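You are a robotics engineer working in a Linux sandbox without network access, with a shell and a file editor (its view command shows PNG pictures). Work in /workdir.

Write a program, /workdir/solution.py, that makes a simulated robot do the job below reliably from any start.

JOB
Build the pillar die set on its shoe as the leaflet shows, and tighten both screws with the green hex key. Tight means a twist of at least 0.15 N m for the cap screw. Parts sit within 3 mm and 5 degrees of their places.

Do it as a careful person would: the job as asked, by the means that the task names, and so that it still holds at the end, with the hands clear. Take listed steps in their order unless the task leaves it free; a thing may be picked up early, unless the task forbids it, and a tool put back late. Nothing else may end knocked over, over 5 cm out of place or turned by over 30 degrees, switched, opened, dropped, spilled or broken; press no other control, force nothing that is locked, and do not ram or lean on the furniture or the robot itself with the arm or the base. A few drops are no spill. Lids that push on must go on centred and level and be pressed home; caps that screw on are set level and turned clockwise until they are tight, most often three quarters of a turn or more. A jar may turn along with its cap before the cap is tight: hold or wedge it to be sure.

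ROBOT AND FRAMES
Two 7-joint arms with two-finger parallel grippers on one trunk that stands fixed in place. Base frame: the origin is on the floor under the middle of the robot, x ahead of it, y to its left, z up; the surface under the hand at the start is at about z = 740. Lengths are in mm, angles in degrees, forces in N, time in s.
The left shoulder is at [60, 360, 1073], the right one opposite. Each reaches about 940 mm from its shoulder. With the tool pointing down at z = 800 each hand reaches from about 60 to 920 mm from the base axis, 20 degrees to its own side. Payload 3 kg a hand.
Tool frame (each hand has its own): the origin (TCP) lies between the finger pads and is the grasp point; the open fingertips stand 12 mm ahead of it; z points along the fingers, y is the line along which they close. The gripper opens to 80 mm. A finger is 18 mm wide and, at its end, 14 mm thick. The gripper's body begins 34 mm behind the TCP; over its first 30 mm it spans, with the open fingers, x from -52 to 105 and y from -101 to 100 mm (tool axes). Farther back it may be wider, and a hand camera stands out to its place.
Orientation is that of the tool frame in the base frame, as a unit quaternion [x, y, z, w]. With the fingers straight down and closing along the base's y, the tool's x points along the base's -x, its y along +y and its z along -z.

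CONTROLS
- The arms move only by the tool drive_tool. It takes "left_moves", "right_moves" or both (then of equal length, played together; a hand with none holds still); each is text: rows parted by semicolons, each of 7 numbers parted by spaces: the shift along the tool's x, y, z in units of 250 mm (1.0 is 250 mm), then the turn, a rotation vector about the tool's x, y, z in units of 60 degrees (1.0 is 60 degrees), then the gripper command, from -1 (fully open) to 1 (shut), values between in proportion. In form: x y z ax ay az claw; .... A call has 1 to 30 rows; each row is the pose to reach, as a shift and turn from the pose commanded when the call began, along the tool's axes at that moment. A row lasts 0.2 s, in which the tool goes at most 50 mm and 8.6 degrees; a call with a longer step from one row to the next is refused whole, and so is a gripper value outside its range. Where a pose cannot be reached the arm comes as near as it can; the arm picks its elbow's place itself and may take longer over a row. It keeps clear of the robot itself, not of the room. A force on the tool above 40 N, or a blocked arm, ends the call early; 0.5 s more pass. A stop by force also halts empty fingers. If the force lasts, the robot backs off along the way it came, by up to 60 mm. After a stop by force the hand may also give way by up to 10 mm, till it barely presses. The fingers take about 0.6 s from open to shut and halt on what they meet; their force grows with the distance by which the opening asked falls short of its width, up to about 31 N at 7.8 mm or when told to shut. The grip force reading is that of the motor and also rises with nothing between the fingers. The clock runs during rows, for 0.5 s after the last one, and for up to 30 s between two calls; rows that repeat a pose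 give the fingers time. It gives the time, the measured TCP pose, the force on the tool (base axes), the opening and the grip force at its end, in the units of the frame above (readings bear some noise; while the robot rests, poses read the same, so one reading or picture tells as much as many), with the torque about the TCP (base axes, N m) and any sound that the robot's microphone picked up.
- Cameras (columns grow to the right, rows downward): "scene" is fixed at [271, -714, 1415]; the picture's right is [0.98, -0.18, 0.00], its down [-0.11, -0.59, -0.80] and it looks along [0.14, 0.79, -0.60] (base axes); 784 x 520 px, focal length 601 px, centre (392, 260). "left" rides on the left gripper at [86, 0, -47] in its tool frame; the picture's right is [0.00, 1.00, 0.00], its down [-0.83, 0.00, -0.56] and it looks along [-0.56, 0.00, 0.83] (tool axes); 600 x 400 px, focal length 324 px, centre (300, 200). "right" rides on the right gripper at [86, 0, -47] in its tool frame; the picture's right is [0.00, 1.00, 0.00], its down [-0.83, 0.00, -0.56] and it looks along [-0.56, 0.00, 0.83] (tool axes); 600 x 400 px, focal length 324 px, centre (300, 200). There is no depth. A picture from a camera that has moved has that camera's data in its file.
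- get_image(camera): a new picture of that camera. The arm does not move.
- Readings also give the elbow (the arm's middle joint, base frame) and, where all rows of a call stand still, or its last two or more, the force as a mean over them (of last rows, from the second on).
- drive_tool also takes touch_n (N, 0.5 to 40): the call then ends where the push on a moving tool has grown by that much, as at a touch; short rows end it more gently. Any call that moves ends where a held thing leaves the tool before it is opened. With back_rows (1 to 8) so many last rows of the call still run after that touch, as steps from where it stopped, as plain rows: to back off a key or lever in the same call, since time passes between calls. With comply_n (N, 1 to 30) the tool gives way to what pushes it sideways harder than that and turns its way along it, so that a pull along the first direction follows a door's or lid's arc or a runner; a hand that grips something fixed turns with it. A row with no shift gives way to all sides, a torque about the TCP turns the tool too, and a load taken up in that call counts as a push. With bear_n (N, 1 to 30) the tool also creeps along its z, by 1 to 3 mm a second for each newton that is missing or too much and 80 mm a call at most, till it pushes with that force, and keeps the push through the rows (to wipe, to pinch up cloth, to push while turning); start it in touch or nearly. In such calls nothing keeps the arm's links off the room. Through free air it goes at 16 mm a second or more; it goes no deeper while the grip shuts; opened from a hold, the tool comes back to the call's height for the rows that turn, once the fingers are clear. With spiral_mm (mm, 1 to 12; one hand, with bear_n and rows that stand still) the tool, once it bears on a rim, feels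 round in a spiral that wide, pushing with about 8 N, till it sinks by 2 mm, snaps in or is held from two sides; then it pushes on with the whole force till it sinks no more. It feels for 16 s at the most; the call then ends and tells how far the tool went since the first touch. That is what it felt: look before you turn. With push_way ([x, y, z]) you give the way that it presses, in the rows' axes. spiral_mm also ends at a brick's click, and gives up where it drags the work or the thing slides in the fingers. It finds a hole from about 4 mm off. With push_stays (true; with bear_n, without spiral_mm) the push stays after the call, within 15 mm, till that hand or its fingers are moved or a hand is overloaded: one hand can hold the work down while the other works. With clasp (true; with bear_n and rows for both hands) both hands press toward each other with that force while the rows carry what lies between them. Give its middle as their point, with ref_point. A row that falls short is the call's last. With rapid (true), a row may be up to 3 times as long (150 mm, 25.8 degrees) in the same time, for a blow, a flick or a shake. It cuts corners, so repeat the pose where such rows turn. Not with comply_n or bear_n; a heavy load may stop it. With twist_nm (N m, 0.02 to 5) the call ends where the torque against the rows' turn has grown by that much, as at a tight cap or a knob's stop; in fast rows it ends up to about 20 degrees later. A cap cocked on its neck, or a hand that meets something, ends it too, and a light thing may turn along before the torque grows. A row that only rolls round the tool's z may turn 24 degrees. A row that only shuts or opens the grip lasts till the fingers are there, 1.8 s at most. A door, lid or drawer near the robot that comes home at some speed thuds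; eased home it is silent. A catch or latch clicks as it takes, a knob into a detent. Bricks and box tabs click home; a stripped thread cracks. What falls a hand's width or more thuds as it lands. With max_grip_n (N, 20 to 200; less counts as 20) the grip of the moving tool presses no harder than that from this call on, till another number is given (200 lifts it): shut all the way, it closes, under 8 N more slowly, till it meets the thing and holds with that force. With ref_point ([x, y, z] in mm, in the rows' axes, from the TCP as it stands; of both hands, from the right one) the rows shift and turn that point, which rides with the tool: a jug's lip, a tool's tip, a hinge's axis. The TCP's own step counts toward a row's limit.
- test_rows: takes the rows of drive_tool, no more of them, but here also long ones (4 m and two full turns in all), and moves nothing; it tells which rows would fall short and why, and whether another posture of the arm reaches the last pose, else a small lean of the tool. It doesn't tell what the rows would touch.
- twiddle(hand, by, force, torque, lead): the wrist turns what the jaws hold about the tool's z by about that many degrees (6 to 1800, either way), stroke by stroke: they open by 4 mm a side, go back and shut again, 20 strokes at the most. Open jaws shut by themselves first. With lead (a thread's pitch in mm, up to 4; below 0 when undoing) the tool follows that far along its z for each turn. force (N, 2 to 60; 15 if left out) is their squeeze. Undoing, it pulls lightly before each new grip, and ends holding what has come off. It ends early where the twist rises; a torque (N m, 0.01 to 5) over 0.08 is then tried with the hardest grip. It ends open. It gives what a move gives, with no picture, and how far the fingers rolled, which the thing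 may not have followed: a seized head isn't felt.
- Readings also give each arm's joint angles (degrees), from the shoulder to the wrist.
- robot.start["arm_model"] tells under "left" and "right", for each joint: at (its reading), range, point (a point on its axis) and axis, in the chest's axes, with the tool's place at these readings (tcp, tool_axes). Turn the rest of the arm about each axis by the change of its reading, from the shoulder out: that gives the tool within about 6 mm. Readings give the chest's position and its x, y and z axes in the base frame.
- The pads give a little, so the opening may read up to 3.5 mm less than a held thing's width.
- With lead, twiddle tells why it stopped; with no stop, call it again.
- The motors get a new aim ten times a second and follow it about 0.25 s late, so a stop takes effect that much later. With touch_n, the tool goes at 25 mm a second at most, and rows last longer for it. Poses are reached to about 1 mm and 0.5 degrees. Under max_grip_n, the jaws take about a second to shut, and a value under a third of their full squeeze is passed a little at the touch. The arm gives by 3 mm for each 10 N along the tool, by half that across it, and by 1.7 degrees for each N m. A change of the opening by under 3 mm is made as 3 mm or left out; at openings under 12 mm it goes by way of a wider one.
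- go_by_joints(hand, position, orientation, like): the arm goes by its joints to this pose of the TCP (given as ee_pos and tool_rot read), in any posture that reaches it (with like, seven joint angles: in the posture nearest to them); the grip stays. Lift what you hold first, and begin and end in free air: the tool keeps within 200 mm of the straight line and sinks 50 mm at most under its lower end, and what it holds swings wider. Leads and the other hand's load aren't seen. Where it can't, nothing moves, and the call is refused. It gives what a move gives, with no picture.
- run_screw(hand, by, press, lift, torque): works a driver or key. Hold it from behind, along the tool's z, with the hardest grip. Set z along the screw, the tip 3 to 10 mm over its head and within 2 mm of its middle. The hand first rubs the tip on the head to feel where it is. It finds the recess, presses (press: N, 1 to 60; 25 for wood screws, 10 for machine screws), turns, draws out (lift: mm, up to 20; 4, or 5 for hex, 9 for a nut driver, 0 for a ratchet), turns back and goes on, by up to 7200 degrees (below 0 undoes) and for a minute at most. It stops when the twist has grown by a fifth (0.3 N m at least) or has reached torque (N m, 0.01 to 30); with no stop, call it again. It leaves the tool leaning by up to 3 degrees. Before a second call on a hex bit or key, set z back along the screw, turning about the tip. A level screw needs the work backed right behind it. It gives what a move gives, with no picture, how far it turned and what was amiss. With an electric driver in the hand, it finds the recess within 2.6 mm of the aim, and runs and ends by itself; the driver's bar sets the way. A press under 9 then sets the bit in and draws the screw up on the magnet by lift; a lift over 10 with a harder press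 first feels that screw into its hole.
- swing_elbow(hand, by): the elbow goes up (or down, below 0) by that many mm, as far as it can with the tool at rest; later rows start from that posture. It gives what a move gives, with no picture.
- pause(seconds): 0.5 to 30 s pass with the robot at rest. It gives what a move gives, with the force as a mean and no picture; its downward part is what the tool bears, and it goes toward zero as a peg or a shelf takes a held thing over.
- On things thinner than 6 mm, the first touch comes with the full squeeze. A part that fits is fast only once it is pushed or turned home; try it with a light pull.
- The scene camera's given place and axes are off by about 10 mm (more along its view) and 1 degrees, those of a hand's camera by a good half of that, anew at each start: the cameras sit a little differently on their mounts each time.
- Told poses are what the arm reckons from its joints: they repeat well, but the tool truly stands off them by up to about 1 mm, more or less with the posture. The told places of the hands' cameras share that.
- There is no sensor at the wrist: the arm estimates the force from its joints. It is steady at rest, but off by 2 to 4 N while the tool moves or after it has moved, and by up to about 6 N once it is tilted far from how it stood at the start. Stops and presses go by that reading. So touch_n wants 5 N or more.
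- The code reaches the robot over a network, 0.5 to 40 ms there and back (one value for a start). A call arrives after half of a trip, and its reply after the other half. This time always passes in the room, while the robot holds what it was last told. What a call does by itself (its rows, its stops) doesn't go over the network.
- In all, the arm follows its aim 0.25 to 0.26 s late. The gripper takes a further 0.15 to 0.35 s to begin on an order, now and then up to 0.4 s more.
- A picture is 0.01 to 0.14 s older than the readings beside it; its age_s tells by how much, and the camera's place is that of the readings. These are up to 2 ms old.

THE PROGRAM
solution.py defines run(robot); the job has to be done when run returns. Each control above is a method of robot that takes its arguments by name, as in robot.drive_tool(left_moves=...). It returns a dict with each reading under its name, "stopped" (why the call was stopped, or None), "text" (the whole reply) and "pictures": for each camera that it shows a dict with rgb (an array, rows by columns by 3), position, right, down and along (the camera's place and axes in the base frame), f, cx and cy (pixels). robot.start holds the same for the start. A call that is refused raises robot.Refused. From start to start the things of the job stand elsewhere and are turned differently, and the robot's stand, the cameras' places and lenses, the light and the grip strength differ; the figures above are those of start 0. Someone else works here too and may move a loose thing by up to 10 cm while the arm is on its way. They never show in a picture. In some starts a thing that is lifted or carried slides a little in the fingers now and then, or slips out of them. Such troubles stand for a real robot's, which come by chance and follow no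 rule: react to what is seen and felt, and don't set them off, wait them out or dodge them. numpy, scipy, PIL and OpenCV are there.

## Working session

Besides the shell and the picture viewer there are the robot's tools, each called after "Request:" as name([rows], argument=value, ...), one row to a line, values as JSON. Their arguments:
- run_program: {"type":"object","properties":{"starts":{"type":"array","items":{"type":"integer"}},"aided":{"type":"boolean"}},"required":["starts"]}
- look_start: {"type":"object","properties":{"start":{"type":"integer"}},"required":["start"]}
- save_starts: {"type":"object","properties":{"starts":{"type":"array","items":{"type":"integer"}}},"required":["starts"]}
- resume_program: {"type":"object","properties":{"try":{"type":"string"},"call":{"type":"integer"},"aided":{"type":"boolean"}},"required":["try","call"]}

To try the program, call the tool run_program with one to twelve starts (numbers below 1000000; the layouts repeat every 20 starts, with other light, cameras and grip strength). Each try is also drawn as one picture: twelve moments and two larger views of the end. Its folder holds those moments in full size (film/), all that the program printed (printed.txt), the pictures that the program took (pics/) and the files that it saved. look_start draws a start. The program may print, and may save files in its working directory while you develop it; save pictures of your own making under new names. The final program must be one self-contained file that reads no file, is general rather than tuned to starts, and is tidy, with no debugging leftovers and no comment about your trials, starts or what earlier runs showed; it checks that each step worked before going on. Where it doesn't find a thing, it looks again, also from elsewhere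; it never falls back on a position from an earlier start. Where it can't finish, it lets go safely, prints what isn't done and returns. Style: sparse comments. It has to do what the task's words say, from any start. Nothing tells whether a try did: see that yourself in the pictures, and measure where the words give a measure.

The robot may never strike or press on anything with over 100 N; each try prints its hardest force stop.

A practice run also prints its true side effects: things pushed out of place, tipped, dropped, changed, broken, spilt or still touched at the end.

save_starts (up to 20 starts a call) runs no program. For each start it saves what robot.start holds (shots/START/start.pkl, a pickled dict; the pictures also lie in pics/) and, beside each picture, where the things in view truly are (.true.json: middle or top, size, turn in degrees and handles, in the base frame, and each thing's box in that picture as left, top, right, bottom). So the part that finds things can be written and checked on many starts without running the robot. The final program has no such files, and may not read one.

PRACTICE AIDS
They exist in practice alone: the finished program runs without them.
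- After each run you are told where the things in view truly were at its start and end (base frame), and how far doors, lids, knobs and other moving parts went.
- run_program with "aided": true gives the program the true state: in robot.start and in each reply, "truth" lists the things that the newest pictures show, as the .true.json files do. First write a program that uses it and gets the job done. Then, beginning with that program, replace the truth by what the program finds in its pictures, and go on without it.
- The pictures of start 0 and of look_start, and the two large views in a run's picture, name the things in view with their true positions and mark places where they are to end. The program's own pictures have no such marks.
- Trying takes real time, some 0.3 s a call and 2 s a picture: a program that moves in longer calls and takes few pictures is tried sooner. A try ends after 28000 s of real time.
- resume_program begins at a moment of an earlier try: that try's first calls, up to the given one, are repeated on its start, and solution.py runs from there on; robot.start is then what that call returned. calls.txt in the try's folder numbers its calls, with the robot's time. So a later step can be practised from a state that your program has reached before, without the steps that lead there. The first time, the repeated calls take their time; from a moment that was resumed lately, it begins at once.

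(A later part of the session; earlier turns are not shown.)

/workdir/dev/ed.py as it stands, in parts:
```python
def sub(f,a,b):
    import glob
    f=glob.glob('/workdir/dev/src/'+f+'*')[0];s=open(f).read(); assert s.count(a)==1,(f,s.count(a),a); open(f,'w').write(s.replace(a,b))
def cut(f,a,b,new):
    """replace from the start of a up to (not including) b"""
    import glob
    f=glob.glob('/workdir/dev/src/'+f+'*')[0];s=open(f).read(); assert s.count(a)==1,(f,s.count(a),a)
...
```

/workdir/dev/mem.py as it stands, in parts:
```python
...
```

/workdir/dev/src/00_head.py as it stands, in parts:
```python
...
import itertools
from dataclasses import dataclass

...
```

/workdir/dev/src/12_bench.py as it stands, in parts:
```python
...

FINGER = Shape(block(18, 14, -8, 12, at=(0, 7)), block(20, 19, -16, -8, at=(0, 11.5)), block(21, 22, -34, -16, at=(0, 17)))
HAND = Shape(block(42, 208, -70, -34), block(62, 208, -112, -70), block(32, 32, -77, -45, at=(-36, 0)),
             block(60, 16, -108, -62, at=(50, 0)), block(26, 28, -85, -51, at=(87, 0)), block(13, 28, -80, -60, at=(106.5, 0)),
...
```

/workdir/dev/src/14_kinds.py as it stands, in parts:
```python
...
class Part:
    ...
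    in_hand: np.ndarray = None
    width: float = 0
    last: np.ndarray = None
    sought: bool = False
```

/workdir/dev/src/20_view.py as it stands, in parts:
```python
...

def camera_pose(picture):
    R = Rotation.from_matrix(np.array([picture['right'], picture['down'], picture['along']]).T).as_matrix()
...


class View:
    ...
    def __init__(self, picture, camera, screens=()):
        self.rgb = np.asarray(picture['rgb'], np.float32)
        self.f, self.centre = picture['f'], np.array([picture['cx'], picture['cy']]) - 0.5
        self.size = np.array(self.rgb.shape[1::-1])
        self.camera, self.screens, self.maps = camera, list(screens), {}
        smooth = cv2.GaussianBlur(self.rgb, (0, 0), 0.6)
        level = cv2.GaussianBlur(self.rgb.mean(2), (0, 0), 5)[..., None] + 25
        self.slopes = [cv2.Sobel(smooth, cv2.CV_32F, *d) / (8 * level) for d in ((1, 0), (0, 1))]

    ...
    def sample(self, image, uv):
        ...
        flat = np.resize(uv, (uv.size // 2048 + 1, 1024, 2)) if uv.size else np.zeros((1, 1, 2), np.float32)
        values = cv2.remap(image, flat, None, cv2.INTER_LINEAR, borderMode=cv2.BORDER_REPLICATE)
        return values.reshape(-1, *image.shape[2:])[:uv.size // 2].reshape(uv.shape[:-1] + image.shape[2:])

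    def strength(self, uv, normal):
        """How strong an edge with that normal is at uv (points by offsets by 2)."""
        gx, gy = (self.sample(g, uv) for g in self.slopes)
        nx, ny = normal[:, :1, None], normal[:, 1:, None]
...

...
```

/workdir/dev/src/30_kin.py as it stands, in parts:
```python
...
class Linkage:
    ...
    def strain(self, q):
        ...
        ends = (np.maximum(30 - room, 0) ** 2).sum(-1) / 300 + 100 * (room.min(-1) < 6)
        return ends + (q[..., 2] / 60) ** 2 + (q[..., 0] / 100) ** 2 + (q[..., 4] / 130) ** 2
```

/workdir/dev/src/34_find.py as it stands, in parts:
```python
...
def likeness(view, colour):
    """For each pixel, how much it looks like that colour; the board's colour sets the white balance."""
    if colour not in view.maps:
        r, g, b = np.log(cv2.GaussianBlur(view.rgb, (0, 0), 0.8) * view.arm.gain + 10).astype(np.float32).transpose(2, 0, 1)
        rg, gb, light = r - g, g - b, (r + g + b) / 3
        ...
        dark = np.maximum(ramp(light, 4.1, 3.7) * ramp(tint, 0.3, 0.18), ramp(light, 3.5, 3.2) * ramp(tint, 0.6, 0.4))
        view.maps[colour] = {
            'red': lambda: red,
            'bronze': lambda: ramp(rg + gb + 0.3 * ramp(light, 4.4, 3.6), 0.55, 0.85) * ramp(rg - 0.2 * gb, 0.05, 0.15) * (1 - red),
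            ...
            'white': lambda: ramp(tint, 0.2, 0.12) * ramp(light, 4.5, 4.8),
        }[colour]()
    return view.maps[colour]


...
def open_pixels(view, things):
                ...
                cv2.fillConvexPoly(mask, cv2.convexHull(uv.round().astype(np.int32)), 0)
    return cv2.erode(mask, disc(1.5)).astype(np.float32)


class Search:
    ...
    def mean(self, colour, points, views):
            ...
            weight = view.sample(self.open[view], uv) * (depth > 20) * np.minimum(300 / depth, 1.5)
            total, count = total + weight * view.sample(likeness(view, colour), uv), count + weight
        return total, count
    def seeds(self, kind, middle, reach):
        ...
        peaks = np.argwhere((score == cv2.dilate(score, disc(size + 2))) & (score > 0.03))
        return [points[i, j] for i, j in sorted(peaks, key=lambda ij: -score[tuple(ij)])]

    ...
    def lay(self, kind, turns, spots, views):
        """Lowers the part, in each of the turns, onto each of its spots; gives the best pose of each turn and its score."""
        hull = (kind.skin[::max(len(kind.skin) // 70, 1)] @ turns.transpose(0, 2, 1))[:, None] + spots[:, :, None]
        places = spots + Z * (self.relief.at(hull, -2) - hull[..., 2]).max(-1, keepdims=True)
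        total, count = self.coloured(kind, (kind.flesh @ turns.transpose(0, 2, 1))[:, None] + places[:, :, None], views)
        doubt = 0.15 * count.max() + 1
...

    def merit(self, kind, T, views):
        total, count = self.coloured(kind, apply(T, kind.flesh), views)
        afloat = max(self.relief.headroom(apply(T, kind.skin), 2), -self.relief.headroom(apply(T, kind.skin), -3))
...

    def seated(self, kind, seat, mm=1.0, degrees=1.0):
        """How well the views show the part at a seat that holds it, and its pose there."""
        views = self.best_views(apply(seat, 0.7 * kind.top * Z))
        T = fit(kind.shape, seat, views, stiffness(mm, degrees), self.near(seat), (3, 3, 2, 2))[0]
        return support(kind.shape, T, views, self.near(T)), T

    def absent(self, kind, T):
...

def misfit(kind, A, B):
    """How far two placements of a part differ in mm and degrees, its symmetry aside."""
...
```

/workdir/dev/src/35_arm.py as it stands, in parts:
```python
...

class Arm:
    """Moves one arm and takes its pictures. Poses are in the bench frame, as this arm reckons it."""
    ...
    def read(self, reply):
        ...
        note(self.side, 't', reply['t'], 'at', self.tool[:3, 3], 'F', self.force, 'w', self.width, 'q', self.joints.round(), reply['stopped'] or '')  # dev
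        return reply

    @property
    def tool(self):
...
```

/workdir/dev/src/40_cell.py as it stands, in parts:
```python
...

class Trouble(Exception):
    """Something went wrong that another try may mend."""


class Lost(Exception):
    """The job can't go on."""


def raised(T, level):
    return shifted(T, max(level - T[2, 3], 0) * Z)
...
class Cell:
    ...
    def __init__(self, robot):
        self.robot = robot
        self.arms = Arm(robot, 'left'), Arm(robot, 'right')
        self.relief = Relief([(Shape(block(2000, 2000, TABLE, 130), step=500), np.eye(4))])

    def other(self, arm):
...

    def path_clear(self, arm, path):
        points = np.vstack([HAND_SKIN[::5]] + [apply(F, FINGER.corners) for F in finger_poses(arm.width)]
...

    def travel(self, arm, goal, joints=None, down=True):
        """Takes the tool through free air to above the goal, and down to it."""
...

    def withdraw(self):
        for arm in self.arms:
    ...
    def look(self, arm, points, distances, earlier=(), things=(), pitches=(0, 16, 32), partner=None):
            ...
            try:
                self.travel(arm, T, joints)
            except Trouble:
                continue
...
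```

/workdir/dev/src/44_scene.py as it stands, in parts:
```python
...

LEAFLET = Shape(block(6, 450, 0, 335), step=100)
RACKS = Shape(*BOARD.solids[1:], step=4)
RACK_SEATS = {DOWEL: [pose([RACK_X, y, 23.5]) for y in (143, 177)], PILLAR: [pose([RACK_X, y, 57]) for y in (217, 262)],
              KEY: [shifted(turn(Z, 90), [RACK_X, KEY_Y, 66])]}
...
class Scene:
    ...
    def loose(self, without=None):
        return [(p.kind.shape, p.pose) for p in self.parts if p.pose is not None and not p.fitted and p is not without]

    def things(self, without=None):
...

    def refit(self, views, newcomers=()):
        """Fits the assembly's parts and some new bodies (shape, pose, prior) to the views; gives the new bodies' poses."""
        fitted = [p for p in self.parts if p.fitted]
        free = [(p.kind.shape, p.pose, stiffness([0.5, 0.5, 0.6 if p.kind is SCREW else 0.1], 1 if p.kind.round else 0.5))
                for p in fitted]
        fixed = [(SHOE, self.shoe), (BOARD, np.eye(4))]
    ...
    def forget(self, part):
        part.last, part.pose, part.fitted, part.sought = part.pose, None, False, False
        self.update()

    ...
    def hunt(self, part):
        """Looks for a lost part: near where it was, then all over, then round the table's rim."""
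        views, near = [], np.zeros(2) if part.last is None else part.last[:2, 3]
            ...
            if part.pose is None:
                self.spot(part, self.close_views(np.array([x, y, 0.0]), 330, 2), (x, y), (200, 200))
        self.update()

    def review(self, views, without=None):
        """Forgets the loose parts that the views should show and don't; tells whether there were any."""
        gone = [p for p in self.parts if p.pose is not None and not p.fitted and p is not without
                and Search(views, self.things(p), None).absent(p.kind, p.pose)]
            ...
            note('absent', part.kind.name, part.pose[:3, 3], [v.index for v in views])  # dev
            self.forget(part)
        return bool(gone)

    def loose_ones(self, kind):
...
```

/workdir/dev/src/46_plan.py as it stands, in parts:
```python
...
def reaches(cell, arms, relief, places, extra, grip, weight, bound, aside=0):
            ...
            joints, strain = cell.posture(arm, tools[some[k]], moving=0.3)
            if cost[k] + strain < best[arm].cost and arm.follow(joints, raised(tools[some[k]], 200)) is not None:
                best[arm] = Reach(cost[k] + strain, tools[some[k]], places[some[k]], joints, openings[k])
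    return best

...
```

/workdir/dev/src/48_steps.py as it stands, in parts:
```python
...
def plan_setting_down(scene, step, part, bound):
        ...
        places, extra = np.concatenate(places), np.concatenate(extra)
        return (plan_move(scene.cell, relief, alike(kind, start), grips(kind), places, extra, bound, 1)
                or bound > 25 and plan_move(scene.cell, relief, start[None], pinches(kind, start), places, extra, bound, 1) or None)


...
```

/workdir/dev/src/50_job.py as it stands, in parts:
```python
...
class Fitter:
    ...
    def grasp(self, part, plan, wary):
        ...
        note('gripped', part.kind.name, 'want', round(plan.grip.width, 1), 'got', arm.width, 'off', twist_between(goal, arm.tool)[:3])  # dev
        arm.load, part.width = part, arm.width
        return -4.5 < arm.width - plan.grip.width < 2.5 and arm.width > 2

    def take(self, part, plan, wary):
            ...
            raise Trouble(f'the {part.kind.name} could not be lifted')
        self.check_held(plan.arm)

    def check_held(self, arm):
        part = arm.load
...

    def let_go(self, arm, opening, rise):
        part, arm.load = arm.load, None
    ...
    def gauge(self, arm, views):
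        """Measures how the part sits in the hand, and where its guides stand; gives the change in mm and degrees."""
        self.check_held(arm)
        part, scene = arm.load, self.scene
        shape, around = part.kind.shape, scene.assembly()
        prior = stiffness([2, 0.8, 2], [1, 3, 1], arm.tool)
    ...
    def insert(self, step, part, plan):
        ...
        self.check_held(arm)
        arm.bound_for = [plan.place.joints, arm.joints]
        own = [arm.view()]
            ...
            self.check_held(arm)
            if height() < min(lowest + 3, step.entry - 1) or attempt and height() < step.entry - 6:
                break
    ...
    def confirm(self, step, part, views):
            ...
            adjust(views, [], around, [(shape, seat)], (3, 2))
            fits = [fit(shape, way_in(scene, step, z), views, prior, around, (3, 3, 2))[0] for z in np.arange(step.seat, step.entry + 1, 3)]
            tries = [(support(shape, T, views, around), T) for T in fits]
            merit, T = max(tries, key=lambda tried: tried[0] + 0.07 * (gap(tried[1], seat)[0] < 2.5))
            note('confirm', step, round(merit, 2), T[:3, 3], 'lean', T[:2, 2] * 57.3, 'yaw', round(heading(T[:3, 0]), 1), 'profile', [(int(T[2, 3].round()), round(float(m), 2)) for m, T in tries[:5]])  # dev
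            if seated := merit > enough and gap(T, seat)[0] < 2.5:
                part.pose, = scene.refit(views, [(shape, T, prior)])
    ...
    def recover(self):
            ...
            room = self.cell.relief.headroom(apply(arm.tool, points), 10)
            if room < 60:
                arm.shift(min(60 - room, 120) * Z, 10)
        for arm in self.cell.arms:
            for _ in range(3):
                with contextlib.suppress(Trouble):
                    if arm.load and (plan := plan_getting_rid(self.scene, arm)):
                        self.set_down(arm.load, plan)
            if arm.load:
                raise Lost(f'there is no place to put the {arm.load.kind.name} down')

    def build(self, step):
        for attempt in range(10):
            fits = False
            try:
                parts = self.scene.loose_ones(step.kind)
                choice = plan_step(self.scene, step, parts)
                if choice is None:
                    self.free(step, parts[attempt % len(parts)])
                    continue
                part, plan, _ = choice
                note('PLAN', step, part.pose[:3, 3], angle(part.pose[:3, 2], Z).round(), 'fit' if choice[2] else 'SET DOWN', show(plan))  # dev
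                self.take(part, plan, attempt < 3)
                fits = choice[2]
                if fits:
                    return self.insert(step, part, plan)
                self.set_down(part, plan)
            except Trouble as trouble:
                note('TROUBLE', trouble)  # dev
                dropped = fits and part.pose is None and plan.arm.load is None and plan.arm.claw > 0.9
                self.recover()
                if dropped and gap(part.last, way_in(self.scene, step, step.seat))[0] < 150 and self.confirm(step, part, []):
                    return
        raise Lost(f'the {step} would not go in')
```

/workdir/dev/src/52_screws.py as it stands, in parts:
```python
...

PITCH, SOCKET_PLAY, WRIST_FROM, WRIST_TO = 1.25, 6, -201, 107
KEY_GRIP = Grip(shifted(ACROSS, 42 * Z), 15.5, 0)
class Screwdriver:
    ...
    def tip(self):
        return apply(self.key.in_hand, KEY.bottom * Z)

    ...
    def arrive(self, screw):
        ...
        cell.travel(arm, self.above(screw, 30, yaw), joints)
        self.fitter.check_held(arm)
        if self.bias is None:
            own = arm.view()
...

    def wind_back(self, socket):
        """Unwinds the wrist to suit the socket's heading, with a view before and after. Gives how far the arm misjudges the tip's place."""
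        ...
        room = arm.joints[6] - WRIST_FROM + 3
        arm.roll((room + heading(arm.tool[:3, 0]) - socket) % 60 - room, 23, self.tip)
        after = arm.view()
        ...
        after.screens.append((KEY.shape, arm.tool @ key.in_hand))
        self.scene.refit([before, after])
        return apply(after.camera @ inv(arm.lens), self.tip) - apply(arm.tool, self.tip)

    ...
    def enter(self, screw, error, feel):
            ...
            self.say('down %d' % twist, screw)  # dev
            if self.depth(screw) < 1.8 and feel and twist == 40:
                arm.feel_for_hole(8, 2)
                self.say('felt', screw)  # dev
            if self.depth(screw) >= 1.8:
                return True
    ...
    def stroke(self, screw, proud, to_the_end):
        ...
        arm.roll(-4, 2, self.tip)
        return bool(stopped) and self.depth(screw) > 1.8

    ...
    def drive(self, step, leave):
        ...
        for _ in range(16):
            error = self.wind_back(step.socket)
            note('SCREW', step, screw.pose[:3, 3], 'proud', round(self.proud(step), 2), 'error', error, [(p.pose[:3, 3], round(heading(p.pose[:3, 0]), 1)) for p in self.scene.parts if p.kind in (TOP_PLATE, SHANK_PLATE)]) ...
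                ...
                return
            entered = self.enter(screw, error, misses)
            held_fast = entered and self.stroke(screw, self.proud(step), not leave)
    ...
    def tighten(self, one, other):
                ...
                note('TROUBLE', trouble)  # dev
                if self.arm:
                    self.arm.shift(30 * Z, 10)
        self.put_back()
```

```bash
cd /workdir/dev; export OMP_NUM_THREADS=1; cat > /tmp/e.py <<'E'
import sys; sys.path.insert(0,'/workdir/dev')
from ed import *
# memory
sub('20', '''        self.rgb = np.asarray(picture['rgb'], np.float32)
''', '''        self.rgb = np.asarray(picture['rgb'], np.uint8)
''')
sub('20', '''        smooth = cv2.GaussianBlur(self.rgb, (0, 0), 0.6)
''', '''        smooth = cv2.GaussianBlur(self.rgb.astype(np.float32), (0, 0), 0.6)
''')
sub('20', '''        self.slopes = [cv2.Sobel(smooth, cv2.CV_32F, *d) / (8 * level) for d in ((1, 0), (0, 1))]''',
 '''        self.slopes = [np.int16(np.round(SLOPE_UNIT * cv2.Sobel(smooth, cv2.CV_32F, *d) / (8 * level))) for d in ((1, 0), (0, 1))]''')
sub('20', '''def camera_pose(picture):''', '''SLOPE_UNIT = 4096


def camera_pose(picture):''')
sub('20', '''        values = cv2.remap(image, flat, None, cv2.INTER_LINEAR, borderMode=cv2.BORDER_REPLICATE)''', '''        values = np.float32(cv2.remap(image, flat, None, cv2.INTER_LINEAR, borderMode=cv2.BORDER_REPLICATE))''')
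sub('20', '''gx, gy = (self.sample(g, uv) for g in self.slopes)''', '''gx, gy = (self.sample(g, uv) / SLOPE_UNIT for g in self.slopes)''')
sub('34', '''    """For each pixel, how much it looks like that colour; the board's colour sets the white balance."""''', '''    """For each pixel, how much it looks like that colour, up to 255; the board's colour sets the white balance."""''')
sub('34', '''np.log(cv2.GaussianBlur(view.rgb, (0, 0), 0.8) * view.arm.gain + 10).astype(np.float32).transpose(2, 0, 1)''', '''np.log(cv2.GaussianBlur(view.rgb * np.float32(view.arm.gain), (0, 0), 0.8) + 10).transpose(2, 0, 1)''')
sub('34', '''        view.maps[colour] = {
''', '''        share = {
''')
sub('34', '''        }[colour]()
''', '''        }[colour]()
        view.maps[colour] = np.uint8(255 * share)
''')
sub('34', '''    return cv2.erode(mask, disc(1.5)).astype(np.float32)''', '''    return cv2.erode(mask, disc(1.5))''')
sub('34', '''weight * view.sample(likeness(view, colour), uv), count''', '''weight * view.sample(likeness(view, colour), uv) / 255, count''')
sub('34', '''        hull = (kind.skin[::max(len(kind.skin) // 70, 1)] @ turns.transpose(0, 2, 1))[:, None] + spots[:, :, None]
        places = spots + Z * (self.relief.at(hull, -2) - hull[..., 2]).max(-1, keepdims=True)
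''', '''        hulls = kind.skin[::max(len(kind.skin) // 70, 1)] @ turns.transpose(0, 2, 1)
        places = spots - np.array([self.relief.headroom(hull + spot[:, None], -2) for hull, spot in zip(hulls, spots)])[..., None] * Z
''')
# leaning key, leaflet
sub('34', '''    def seated(self, kind, seat, mm=1.0, degrees=1.0):
        """How well the views show the part at a seat that holds it, and its pose there."""
        views = self.best_views(apply(seat, 0.7 * kind.top * Z))
        T = fit(kind.shape, seat, views, stiffness(mm, degrees), self.near(seat), (3, 3, 2, 2))[0]
        return support(kind.shape, T, views, self.near(T)), T
''', '''    def seated(self, kind, seat):
        """How well the views show the part at a seat that holds it, and its pose there."""
        views, best = self.best_views(apply(seat, 0.7 * kind.top * Z)), (0, seat)
        for yaw in sorted(range(-84, 91, 12), key=abs) if kind is KEY else [0]:
            for start in wobbles(kind, seat @ turn(Z, yaw)) if best[0] < LIKELY else ():
                T = fit(kind.shape, start, views, stiffness(1, [1, 1, 4]), self.near(seat), (3, 3, 2, 2))[0]
                best = max(best, (support(kind.shape, T, views, self.near(T)), T), key=first)
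        return best
''')
sub('34', '''def misfit(kind, A, B):''', '''def wobbles(kind, seat):
    """The seat and, for the key, the poses to which it may lean in its holder."""
    foot = pose((kind.bottom + 10) * Z)
    return [seat] + [seat @ foot @ turn(turn(Z, a)[:3, 0], 2.8) @ inv(foot) for a in range(0, 360, 45) if kind is KEY]


def is_seated(kind, T, seat):
    foot = kind.bottom * Z
    return np.linalg.norm(apply(T, foot) - apply(seat, foot)) < 2.5 and angle(T[:3, 2], seat[:3, 2]) < 7


def misfit(kind, A, B):''')
sub('34', '''    def merit(self, kind, T, views):
''', '''    def on_leaflet(self, point):
        return point[2] > 12 and any(shape.distance(apply(inv(T), point)) < 30 for shape, T in self.things if shape is LEAFLET)

    def merit(self, kind, T, views):
        if self.on_leaflet(T[:3, 3]):
            return 0
''')
sub('34', '''        return [points[i, j] for i, j in sorted(peaks, key=lambda ij: -score[tuple(ij)])]''', '''        return [points[i, j] for i, j in sorted(peaks, key=lambda ij: -score[tuple(ij)]) if not self.on_leaflet(points[i, j])]''')
sub('44', '''LEAFLET = Shape(block(6, 450, 0, 335), step=100)
''', '')
sub('12', '''
FINGER = Shape(''', '''LEAFLET = Shape(block(6, 450, 0, 335), step=100)

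FINGER = Shape(''')
sub('50', '''            fits = [fit(shape, way_in(scene, step, z), views, prior, around, (3, 3, 2))[0] for z in np.arange(step.seat, step.entry + 1, 3)]
''', '''            starts = wobbles(part.kind, seat) + [way_in(scene, step, z) for z in np.arange(step.seat + 3, step.entry + 1, 3)]
            fits = [fit(shape, start, views, prior, around, (3, 3, 2))[0] for start in starts]
''')
sub('50', '''0.07 * (gap(tried[1], seat)[0] < 2.5))''', '''0.07 * is_seated(part.kind, tried[1], seat))''')
sub('50', '''merit > enough and gap(T, seat)[0] < 2.5:''', '''merit > enough and is_seated(part.kind, T, seat):''')
# ghosts
sub('14', '''    sought: bool = False''', '''    sought: bool = False
    missed: bool = False''')
sub('44', '''        part.last, part.pose, part.fitted, part.sought = part.pose, None, False, False
''', '''        part.last, part.pose = part.pose, None
        part.fitted = part.sought = part.missed = False
''')
sub('44', '''(x, y), (200, 200))
        self.update()
''', '''(x, y), (200, 200))
        part.missed &= part.pose is None
        if part.missed:
            part.pose = part.last
        self.update()
''')
sub('44', '''        """Looks for a lost part: near where it was, then all over, then round the table's rim."""''', '''        """Looks for a part near where it was, then all over. One that was only missed in a view counts as still there if it is nowhere else."""''')
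sub('44', '''p.pose is not None and not p.fitted and p is not without
                and Search''', '''p.pose is not None and not (p.fitted or p.missed or p is without)
                and Search''')
sub('44', '''            self.forget(part)
        return bool(gone)''', '''            self.forget(part)
            part.missed = True
        return bool(gone)''')
# slips
sub('40', '''class Trouble(Exception):
    """Something went wrong that another try may mend."""


class Lost(Exception):
    """The job can't go on."""


''', '')
sub('35', '''class Arm:''', '''class Trouble(Exception):
    """Something went wrong that another try may mend."""


class Lost(Exception):
    """The job can't go on."""


class Arm:''')
sub('35', '''        return reply

''', '''        if self.load and (self.width < 2.5 or 'left the tool' in (reply['stopped'] or '')):
            part, self.load = self.load, None
            part.last = self.tool @ part.in_hand
            raise Trouble(f'the {part.kind.name} slipped out')
        return reply

''')
cut('50', '''        self.check_held(plan.arm)

''', '''    def let_go(''', '''
''')
sub('50', '''        self.check_held(arm)
        part, scene = arm.load, self.scene
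''', '''        part, scene = arm.load, self.scene
''')
sub('50', '''        self.check_held(arm)
        arm.bound_for = [''', '''        arm.bound_for = [''')
sub('50', '''            self.check_held(arm)
            if height()''', '''            if height()''')
sub('50', '''        arm.load, part.width = part, arm.width
''', '''        arm.load = part
''')
sub('14', '''    width: float = 0
''', '')
sub('52', '''        self.fitter.check_held(arm)
        if self.bias''', '''        if self.bias''')
sub('52', '''        self.fitter.check_held(arm)
        key.in_hand''', '''        key.in_hand''')
sub('50', '''            if room < 60:
                arm.shift(min(60 - room, 120) * Z, 10)
''', '''            with contextlib.suppress(Trouble):
                if room < 60:
                    arm.shift(min(60 - room, 120) * Z, 10)
''')
sub('52', '''                if self.arm:
                    self.arm.shift(30 * Z, 10)
''', '''                with contextlib.suppress(Trouble):
                    if self.arm:
                        self.arm.shift(30 * Z, 10)
''')
# mishaps
sub('40', '''        self.arms = Arm(robot, 'left'), Arm(robot, 'right')
''', '''        self.arms = Arm(robot, 'left'), Arm(robot, 'right')
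        self.mishaps = []
''')
sub('40', '''    def path_clear(self, arm, path):''', '''    def misgivings(self, arm, T):
        """A cost for tool poses like those at which something has gone wrong."""
        return sum(3 * np.exp(-np.sum(np.divide(gap(T, bad), (15, 25)) ** 2)) for which, bad in self.mishaps if which is arm)

    def path_clear(self, arm, path):''')
sub('46', '''            if cost[k] + strain < best[arm].cost and arm.follow(joints, raised(tools[some[k]], 200)) is not None:
                best[arm] = Reach(cost[k] + strain, tools[some[k]], places[some[k]], joints, openings[k])
''', '''            total = cost[k] + strain + cell.misgivings(arm, tools[some[k]])
            if total < best[arm].cost and (lifted := arm.follow(joints, raised(tools[some[k]], 200))) is not None:
                total += max(arm.linkage.strain(lifted).clip(max=12) - 4, 0)
                best[arm] = min(best[arm], Reach(total, tools[some[k]], places[some[k]], joints, openings[k]), key=lambda reach: reach.cost)
''')
sub('30', '''        return ends + (q[..., 2] / 60) ** 2 + (q[..., 0] / 100) ** 2 + (q[..., 4] / 130) ** 2''', '''        swung = (np.maximum(np.abs(q[..., [0, 2]]) - [70, 50], 0) ** 2).sum(-1) / 100
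        return ends + swung + (q[..., 2] / 60) ** 2 + (q[..., 0] / 100) ** 2 + (q[..., 4] / 130) ** 2''')
cut('50', '''    def build(self, step):''', None, '''    def build(self, step):
        self.cell.mishaps = []
        for attempt in range(12):
            plan, lifted = None, False
            try:
                parts = self.scene.loose_ones(step.kind)
                choice = plan_step(self.scene, step, parts)
                if choice is None:
                    self.free(step, parts[attempt % len(parts)])
                    continue
                part, plan, fits = choice
                note('PLAN', step, part.pose[:3, 3], angle(part.pose[:3, 2], Z).round(), 'fit' if fits else 'SET DOWN', show(plan))  # dev
                self.take(part, plan, attempt < 3)
                lifted = True
                if fits:
                    return self.insert(step, part, plan)
                self.set_down(part, plan)
            except Trouble as trouble:
                note('TROUBLE', trouble)  # dev
                fell = lifted and fits and part.pose is None and plan.arm.load is None and plan.arm.claw > 0.9
                if plan and not fell:
                    self.cell.mishaps.append((plan.arm, plan.place.tool if lifted else plan.pick.tool))
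                self.recover()
                if fell and gap(part.last, way_in(self.scene, step, step.seat))[0] < 150 and self.confirm(step, part, []):
                    return
        raise Lost(f'the {step} would not go in')
''')
sub('48', '''        return (plan_move(scene.cell, relief, alike(kind, start), grips(kind), places, extra, bound, 1)
                or bound > 25 and plan_move(scene.cell, relief, start[None], pinches(kind, start), places, extra, bound, 1) or None)
''', '''        plan = plan_move(scene.cell, relief, alike(kind, start), grips(kind), places, extra, bound, 1)
        bound = plan.cost - 2 if plan else bound
        return bound > 14 and plan_move(scene.cell, relief, start[None], pinches(kind, start), places, extra, bound, 1) or plan
''')
# travel
cut('40', '''    def travel(self, arm, goal, joints=None, down=True):''', '''    def withdraw(self):''', '''    def travel(self, arm, goal, joints=None, remedies=None):
        """Takes the tool through free air to above the goal, and down to it. Where there is no way, it tries the remedies in turn."""
        joints = self.posture(arm, goal)[0] if joints is None else joints
        remedies = (self.make_way, self.unwind) if remedies is None else remedies
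        if joints is not None and (route := self.route(arm, goal, joints)):
            start, end, last, spacing = route
            note('travel', arm.side, goal[:3, 3], 'level', start[2, 3].round(), end[2, 3].round(), 'spacing', spacing.round(), joints.round())  # dev
            if spacing < 10:
                self.make_way(arm)
            arm.parked = False
            with contextlib.suppress(self.robot.Refused):
                if gap(arm.tool, start)[0] > 2 and arm.move(start) or arm.go(end, last) or gap(arm.tool, goal)[0] > 2 and arm.move(goal, 30):
                    arm.shift(40 * Z)
                    raise Trouble(f'the {arm.side} arm was stopped on its way')
                return
        note('NO WAY', arm.side, arm.joints, goal[:3, 3], joints, len(remedies))  # dev
        if joints is None or not remedies:
            raise Trouble(f'the {arm.side} arm has no way there')
        remedies[0](arm)
        self.travel(arm, goal, joints, remedies[1:])

    def make_way(self, arm):
        self.park(self.other(arm))

    def unwind(self, arm):
        """Goes up and then straight out to the arm's own side, which lets the elbow come back to its place."""
        if not arm.move(raised(arm.tool, 260)):
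            arm.move(inv(arm.bench) @ shifted(DOWN, [500, 520 * arm.sign, 1080]))

    def park(self, arm):
        if not arm.parked:
            arm.parked = True
            self.travel(arm, inv(arm.bench) @ shifted(DOWN, [400, 560 * arm.sign, 1080]), remedies=[self.unwind])
            arm.parked = True

''')
sub('40', '''                self.travel(arm, T, joints)
''', '''                self.travel(arm, T, joints, [] if partner else [self.make_way])
''')
# screws
sub('44', '''    def refit(self, views, newcomers=()):''', '''    def refit(self, views, newcomers=(), sinking=None):''')
sub('44', '''0.6 if p.kind is SCREW else 0.1], 1 if p.kind.round else 0.5))
                for p in fitted]''', '''0.6 if p is sinking else 0.1], 1 if p.kind.round else 0.5))
                for p in fitted]''')
sub('52', '''    def wind_back(self, socket):''', '''    def over_thread(self, step):
        """Takes the screw to stand over its hole in the blue plate, and no lower than it can."""
        z = step.part.pose[2, 3] - min(self.proud(step) + 0.3, 0)
        step.part.pose = way_in(self.scene, replace(step, guide=TOP_PLATE), z)

    def wind_back(self, step):''')
sub('52', '''heading(arm.tool[:3, 0]) - socket)''', '''heading(arm.tool[:3, 0]) - step.socket)''')
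sub('52', '''        self.scene.refit([before, after])
''', '''        self.over_thread(step)
        self.scene.refit([before, after], sinking=step.part)
''')
sub('52', '''self.wind_back(step.socket)''', '''self.wind_back(step)''')
sub('00', 'from dataclasses import dataclass', 'from dataclasses import dataclass, replace')
sub('52', '''            if self.depth(screw) < 1.8 and feel and twist == 40:''', '''            if self.depth(screw) < -1.5:
                screw.pose = shifted(screw.pose, -self.depth(screw) * Z)
            if self.depth(screw) < ENGAGED and feel and twist == 40:''')
sub('52', '''self.depth(screw) >= 1.8:''', '''self.depth(screw) >= ENGAGED:''')
sub('52', '''self.depth(screw) > 1.8''', '''self.depth(screw) >= ENGAGED''')
sub('52', '''PITCH, SOCKET_PLAY, WRIST_FROM, WRIST_TO = 1.25, 6, -201, 107''', '''PITCH, ENGAGED = 1.25, 2.3
SOCKET_PLAY, WRIST_FROM, WRIST_TO = 6, -201, 107''')
sub('52', '''self.enter(screw, error, misses)''', '''self.enter(screw, error, misses > 1)''')
E
python3 /tmp/e.py && python3 build.py && python3 names.py && python3 mem.py
```

```text
2236 lines
unused ['run'] ['run', 'UPTO']
base 94
views 343
hex key 343 [ 102.18 -261.99   66.2 ]; guide pillar 343 [101.93 217.29  56.74]; guide pillar 343 [101.86 262.29  56.56]; dowel 343 [102.12 143.39  23.01]; dowel 343 [102.09 177.52  23.36]; blue top plate 343 [92.12  0.06  7.01]; spring 343 [ 26.97 156.51  25.04]; spring 343 [ 35.83 288.19  25.05]; stripper bridge 343 [-133.92 -151.39    5.02]; guide bush 343 [-106.4   -21.88   15.01]; guide bush 343 [-20.55 307.04   8.8 ]; shank plate 343 [ -10.11 -171.27   19.02]; die plate 343 [-59.25 196.28   6.03]; punch 343 [-136.38 -256.28   10.48]; cap screw 343 [ -73.68 -198.22    5.48]; cap screw 343 [  37.18 -180.93    5.49]; die button 343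 [-151.24  119.34   -1.34]; 13.676660299301147
```

```bash
cd /workdir; ls; ls dev dev/src; wc -l dev/src/*; ls runs | tail -20; free -m
```

```text
dev
pics
runs
shots
solution.py
start0
dev:
build.py
cal1.py
crops.py
det1.py
det2.py
ed.py
fake.py
geo1.py
geo2.py
geo3.py
geofit.py
hooks.py
lg.sh
lib.py
mem.py
mini.py
mont.py
names.py
p3.py
p4.py
p5.py
plan1.py
plan2.py
recal.py
sk.py
src
st.py
stack.py
stats.py
t_job.py
t_pos.py
t_screw.py
t_survey.py

dev/src:
00_head.py
10_shapes.py
12_bench.py
14_kinds.py
20_view.py
30_kin.py
32_relief.py
34_find.py
35_arm.py
40_cell.py
42_board.py
44_scene.py
46_plan.py
48_steps.py
50_job.py
52_screws.py
60_run.py
    86 dev/src/00_head.py
   135 dev/src/10_shapes.py
    33 dev/src/12_bench.py
    77 dev/src/14_kinds.py
   166 dev/src/20_view.py
   108 dev/src/30_kin.py
    40 dev/src/32_relief.py
   216 dev/src/34_find.py
   113 dev/src/35_arm.py
   138 dev/src/40_cell.py
    67 dev/src/42_board.py
   166 dev/src/44_scene.py
   174 dev/src/46_plan.py
   139 dev/src/48_steps.py
   268 dev/src/50_job.py
   172 dev/src/52_screws.py
    44 dev/src/60_run.py
  2142 total
010_start0
011_start0
012_start0
013_start0
013_start33
014_start0
015_start0
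016_start0
017_start61
017_start62
017_start64
017_start65
017_start67
017_start69
017_start71
017_start72
017_start73
017_start74
017_start77
017_start78
               total        used        free      shared  buff/cache   available
Mem:            3984         363        3469          13         383        3621
Swap:              0           0           0
```

```bash
cd /workdir/dev; cat src/00_head.py src/35_arm.py src/40_cell.py
```

```text
"""Builds the pillar die set on its shoe and tightens both cap screws with the hex key."""
import contextlib
import functools
import itertools
from dataclasses import dataclass, replace

import cv2
import numpy as np
from scipy.linalg import block_diag
from scipy.optimize import least_squares
from scipy.spatial import ConvexHull
from scipy.spatial.transform import Rotation

X, Y, Z = np.eye(3)


# ---------------------------------------------------------------- poses (4 x 4, mm and degrees)

def pose(p=(0, 0, 0), R=np.eye(3)):
    T = np.eye(4)
    T[:3, :3], T[:3, 3] = R, p
    return T


def turn(axis, degrees):
    return pose(R=Rotation.from_rotvec(unit(axis) * degrees, degrees=True).as_matrix())


def unit(v):
    v = np.asarray(v, float)
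    return v / np.maximum(np.linalg.norm(v, axis=-1, keepdims=True), 1e-12)


def inv(T):
    return pose(-T[:3, :3].T @ T[:3, 3], T[:3, :3].T)


def apply(T, points):
    return np.asarray(points, float) @ T[:3, :3].T + T[:3, 3]


def shifted(T, d):
    return pose(T[:3, 3] + d, T[:3, :3])


def nudged(T, twist):
    """T shifted by twist[:3] and turned about its own origin by twist[3:] (radians, outer axes)."""
    return pose(T[:3, 3] + twist[:3], Rotation.from_rotvec(twist[3:]).as_matrix() @ T[:3, :3])


def twist_between(A, B):
    return np.r_[B[:3, 3] - A[:3, 3], Rotation.from_matrix(B[:3, :3] @ A[:3, :3].T).as_rotvec()]


def gap(A, B):
    d = twist_between(A, B)
    return np.linalg.norm(d[:3]), np.degrees(np.linalg.norm(d[3:]))


def angle(a, b):
    return np.degrees(np.arccos(np.clip(unit(a) @ unit(b), -1, 1)))


def swing(a, b):
    """The smallest turn that takes direction a to direction b."""
    axis = np.cross(a, b)
    if np.linalg.norm(axis) < 1e-9:
        axis = np.cross(a, X if abs(unit(a)[0]) < 0.9 else Y)
    return turn(axis, angle(a, b))


def heading(v):
    return np.degrees(np.arctan2(v[1], v[0]))


def cross(a, b):
    return np.stack([a[..., 1] * b[..., 2] - a[..., 2] * b[..., 1], a[..., 2] * b[..., 0] - a[..., 0] * b[..., 2],
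                     a[..., 0] * b[..., 1] - a[..., 1] * b[..., 0]], -1)


def dot(a, b):
    return np.einsum('...i,...i', a, b)


DOWN = turn(Y, 180)

# ---------------------------------------------------------------- one arm

class Trouble(Exception):
    """Something went wrong that another try may mend."""


class Lost(Exception):
    """The job can't go on."""


class Arm:
    """Moves one arm and takes its pictures. Poses are in the bench frame, as this arm reckons it."""

    def __init__(self, robot, side):
        self.robot, self.side = robot, side
        self.sign = 1 if side == 'left' else -1
        self.linkage = Linkage(robot.start['arm_model'][side], pose(robot.start['chest position']))
        self.bench = pose([0, 0, TABLE_HEIGHT - TABLE])
        self.claw, self.load, self.parked, self.bound_for, self.aim = -1.0, None, False, [], np.eye(4)
        self.read(robot.start)
        self.home = self.told
        self.told_lens = inv(self.told) @ camera_pose(robot.start['pictures'][side])
        self.lens, self.gain = self.told_lens, np.ones(3)

    def read(self, reply):
        position, rotation, joints, force, self.width = (
            reply[f'{self.side}_{key}'] for key in ('ee_pos', 'tool_rot', 'joint angles', 'force', 'width'))
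        self.told = pose(position, Rotation.from_quat(rotation).as_matrix())
        self.said, self.torque = reply['text'], reply[self.side + '_wrist_torque'][2]  # dev
        self.joints, self.force = np.array(joints), np.array(force) @ self.bench[:3, :3]
        note(self.side, 't', reply['t'], 'at', self.tool[:3, 3], 'F', self.force, 'w', self.width, 'q', self.joints.round(), reply['stopped'] or '')  # dev
        if self.load and (self.width < 2.5 or 'left the tool' in (reply['stopped'] or '')):
            part, self.load = self.load, None
            part.last = self.tool @ part.in_hand
            raise Trouble(f'the {part.kind.name} slipped out')
        return reply

    @property
    def tool(self):
        return inv(self.bench) @ self.told

    def balls(self, joints=None):
        return apply(inv(self.bench), self.linkage.balls(self.joints if joints is None else joints))

    def postures(self, T):
        return self.linkage.postures(self.bench @ T)

    def follow(self, joints, T):
        return self.linkage.follow(joints, self.bench @ T)

    def gripper(self):
        return [(HAND, self.tool)] + [(FINGER, self.tool @ F) for F in finger_poses(self.width + 5.5 * bool(self.load))]

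    def rows(self, rows, **options):
        text = ';'.join(' '.join(f'{v:.5f}' for v in row) for row in rows)
        return self.read(self.robot.drive_tool(**{self.side + '_moves': text}, **options))

    def steadied(self):
        """The tool's pose, with the scatter of its last arrival halved."""
        mm, degrees = gap(self.tool, self.aim)
        return nudged(self.tool, twist_between(self.tool, self.aim) / 2) if mm < 1.2 and degrees < 0.7 else self.tool

    def move(self, goal, step=40.0, **options):
        """Goes straight to the goal in rows of step mm; gives the reason where it was stopped."""
        while True:
            here, self.aim = self.steadied(), goal
            d = twist_between(np.eye(4), inv(here) @ goal)
            d[3:] = np.degrees(d[3:])
            n = int(np.ceil(max(np.linalg.norm(d[:3]) / step, np.linalg.norm(d[3:]) / 8, 1)))
            shares = np.arange(1, min(n, 29) + 1) / n
            rows = [[*d[:3] * s / 250, *d[3:] * s / 60, self.claw] for s in [*shares, shares[-1]]]
            stopped = self.rows(rows, **options)['stopped']
            if stopped or n < 30 or gap(self.tool, goal)[0] > np.linalg.norm(d[:3]) - step:
                return stopped

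    def shift(self, d, step=40.0, **options):
        return self.move(shifted(self.tool, d), step, **options)

    def roll(self, degrees, step, pivot, **options):
        """Rolls the tool about its z through the pivot, in rows of step degrees if 30 of them suffice."""
        n = int(np.clip(np.ceil(abs(degrees) / step), 1, 30))
        rows = [[0, 0, 0, 0, 0, degrees * k / n / 60, self.claw] for k in range(1, n + 1)]
        return self.rows(rows, ref_point=pivot.tolist(), **options)['stopped']

    def feel_for_hole(self, force, radius):
        self.rows([[0] * 6 + [self.claw]] * 2, bear_n=force, spiral_mm=radius, push_way=(-self.tool[2, :3]).tolist())

    def go(self, goal, joints):
        T = self.bench @ goal
        return self.read(self.robot.go_by_joints(
            hand=self.side, position=T[:3, 3].tolist(), like=np.asarray(joints).tolist(),
            orientation=Rotation.from_matrix(T[:3, :3]).as_quat().tolist()))['stopped']

    def jaws(self, width, **options):
        self.claw = float(np.clip(1 - width / 40, -1, 1))
        self.rows([[0] * 6 + [self.claw]], **options)

    def rest(self, seconds=0.5):
        self.read(self.robot.pause(seconds=seconds))

    def view(self, screens=()):
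        self.rest()
        picture = self.robot.get_image(camera=self.side)['pictures'][self.side]
        self.told = pose(self.told[:3, 3], (camera_pose(picture) @ inv(self.told_lens))[:3, :3])
        view = View(picture, self.tool @ self.lens, self.gripper()[1:] + list(screens))
        view.arm, view.told = self, self.told
        keep(view, picture)  # dev
        return view

    def aimed(self, target, distance, yaw, pitch):
        """The tool pose that puts the target in the middle of the picture."""
        R = turn(Z, yaw) @ turn(Y, pitch) @ DOWN
        return shifted(R, target - apply(R @ self.lens, distance * Z))
# ---------------------------------------------------------------- both arms in the room

def raised(T, level):
    return shifted(T, max(level - T[2, 3], 0) * Z)


def between(a, b):
    return np.linspace(a, b, int(np.abs(a - b).max() / 2.5) + 2)


class Cell:
    """Moves the arms clear of each other and of what is on the table."""

    def __init__(self, robot):
        self.robot = robot
        self.arms = Arm(robot, 'left'), Arm(robot, 'right')
        self.mishaps = []
        self.relief = Relief([(Shape(block(2000, 2000, TABLE, 130), step=500), np.eye(4))])

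    def other(self, arm):
        return self.arms[arm is self.arms[0]]

    def nearer(self, point):
        return self.arms[int(apply(self.arms[0].bench, point)[1] < 0)]

    def spacing(self, arm, joints):
        other = self.other(arm)
        theirs = other.balls(np.array([other.joints, *other.bound_for]))
        apart = np.linalg.norm(arm.balls(joints)[..., None, None, :] - theirs, axis=-1)
        return (apart - arm.linkage.ball_radius[:, None, None] - other.linkage.ball_radius).min((-1, -2, -3))

    def links_clear(self, arm, joints):
        links = np.flatnonzero((arm.linkage.ball_link >= 4) & (arm.linkage.ball_link <= 6))
        return self.relief.headroom(arm.balls(joints)[..., links, :] - np.outer(arm.linkage.ball_radius[links], 0.8 * Z), 30) > 0

    def posture(self, arm, T, beside=False, moving=1.0):
        """The easiest joint angles for that pose and their cost; beside keeps off the other arm as it stands."""
        q = arm.postures(T)
        cost = arm.linkage.strain(q) + moving * np.abs(q - arm.joints).max(1, initial=0) / 150
        q, cost = q[np.argsort(cost)[:16]], np.sort(cost)[:16]
        if len(q):
            cost = np.where(self.links_clear(arm, q), cost, np.inf)
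            if beside:
                cost = np.where(self.spacing(arm, q) > 20, cost, np.inf)
        return (q[cost.argmin()], cost.min()) if len(q) and cost.min() < 100 else (None, np.inf)

    def misgivings(self, arm, T):
        """A cost for tool poses like those at which something has gone wrong."""
        return sum(3 * np.exp(-np.sum(np.divide(gap(T, bad), (15, 25)) ** 2)) for which, bad in self.mishaps if which is arm)

    def path_clear(self, arm, path):
        points = np.vstack([HAND_SKIN[::5]] + [apply(F, FINGER.corners) for F in finger_poses(arm.width)]
                           + ([apply(arm.load.in_hand, arm.load.kind.skin[::3])] if arm.load else []))
        tools = inv(arm.bench) @ arm.linkage.tool_poses(path)
        points = points @ tools[:, :3, :3].transpose(0, 2, 1) + tools[:, None, :3, 3]
        return self.relief.headroom(points, 20).min() > 18 and self.links_clear(arm, path).all()

    def route(self, arm, goal, joints):
        for level in (-np.inf, *range(80, 440, 25)):
            start, end = raised(arm.tool, level), raised(goal, level)
            first, last = arm.follow(arm.joints, start), arm.follow(joints, end)
            if first is not None and last is not None and self.path_clear(arm, between(first, last)):
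                whole = np.vstack([between(arm.joints, first), between(first, last), between(last, joints)])
                return start, end, last, self.spacing(arm, whole).min()

    def travel(self, arm, goal, joints=None, remedies=None):
        """Takes the tool through free air to above the goal, and down to it. Where there is no way, it tries the remedies in turn."""
        joints = self.posture(arm, goal)[0] if joints is None else joints
        remedies = (self.make_way, self.unwind) if remedies is None else remedies
        if joints is not None and (route := self.route(arm, goal, joints)):
            start, end, last, spacing = route
            note('travel', arm.side, goal[:3, 3], 'level', start[2, 3].round(), end[2, 3].round(), 'spacing', spacing.round(), joints.round())  # dev
            if spacing < 10:
                self.make_way(arm)
            arm.parked = False
            with contextlib.suppress(self.robot.Refused):
                if gap(arm.tool, start)[0] > 2 and arm.move(start) or arm.go(end, last) or gap(arm.tool, goal)[0] > 2 and arm.move(goal, 30):
                    arm.shift(40 * Z)
                    raise Trouble(f'the {arm.side} arm was stopped on its way')
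                return
        note('NO WAY', arm.side, arm.joints, goal[:3, 3], joints, len(remedies))  # dev
        if joints is None or not remedies:
            raise Trouble(f'the {arm.side} arm has no way there')
        remedies[0](arm)
        self.travel(arm, goal, joints, remedies[1:])

    def make_way(self, arm):
        self.park(self.other(arm))

    def unwind(self, arm):
        """Goes up and then straight out to the arm's own side, which lets the elbow come back to its place."""
        if not arm.move(raised(arm.tool, 260)):
            arm.move(inv(arm.bench) @ shifted(DOWN, [500, 520 * arm.sign, 1080]))

    def park(self, arm):
        if not arm.parked:
            arm.parked = True
            self.travel(arm, inv(arm.bench) @ shifted(DOWN, [400, 560 * arm.sign, 1080]), remedies=[self.unwind])
            arm.parked = True

    def withdraw(self):
        for arm in self.arms:
            with contextlib.suppress(Trouble):
                self.travel(arm, inv(arm.bench) @ arm.home)

    def vantages(self, arm, points, distances, earlier, things, pitches, partner):
        """Poses from which the arm's camera sees the points, unlike the earlier views; the best first."""
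        target, options = points.mean(0), []
        for distance, yaw, pitch in itertools.product(distances, range(-180, 180, 20), pitches):
            T = arm.aimed(target, distance, yaw, pitch)
            camera = T @ arm.lens
            if self.relief.headroom(apply(T, np.vstack([HAND_SKIN[::5], [[0, -54, 12], [0, 54, 12]]])), 20) < 20:
                continue
            joints, cost = self.posture(arm, T, beside=bool(partner))
            if joints is not None:
                hidden = np.zeros(len(points), bool)
                for shape, place in things:
                    hidden |= shape.hides(apply(inv(place), camera[:3, 3]), apply(inv(place), points))
                cost += 12 * hidden.mean() + 0.3 * (pitch < 0) + (distance - distances[0]) / 30
                cost += sum(4 * np.exp(-(angle(v.eye - target, camera[:3, 3] - target) / 28) ** 2)
                            + 2 * np.exp(-(gap(v.camera, camera)[1] / 55) ** 2) for v in earlier)
                if partner:
                    cost += 7 * np.exp(-(camera[:3, 2] @ partner.tool[:3, 1] / 0.55) ** 2)
                options.append((cost, T, joints))
        return sorted(options, key=first)

    def look(self, arm, points, distances, earlier=(), things=(), pitches=(0, 16, 32), partner=None):
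        """A list of one view of the points, or of none. A partner stays where it is, and is seen across its jaws."""
        for _, T, joints in self.vantages(arm, points, distances, earlier, things, pitches, partner)[:10]:
            route = self.route(arm, T, joints)
            if route is None or partner and route[3] < 10:
                continue
            try:
                self.travel(arm, T, joints, [] if partner else [self.make_way])
            except Trouble:
                continue
            return [arm.view(self.other(arm).gripper())]
        return []
```

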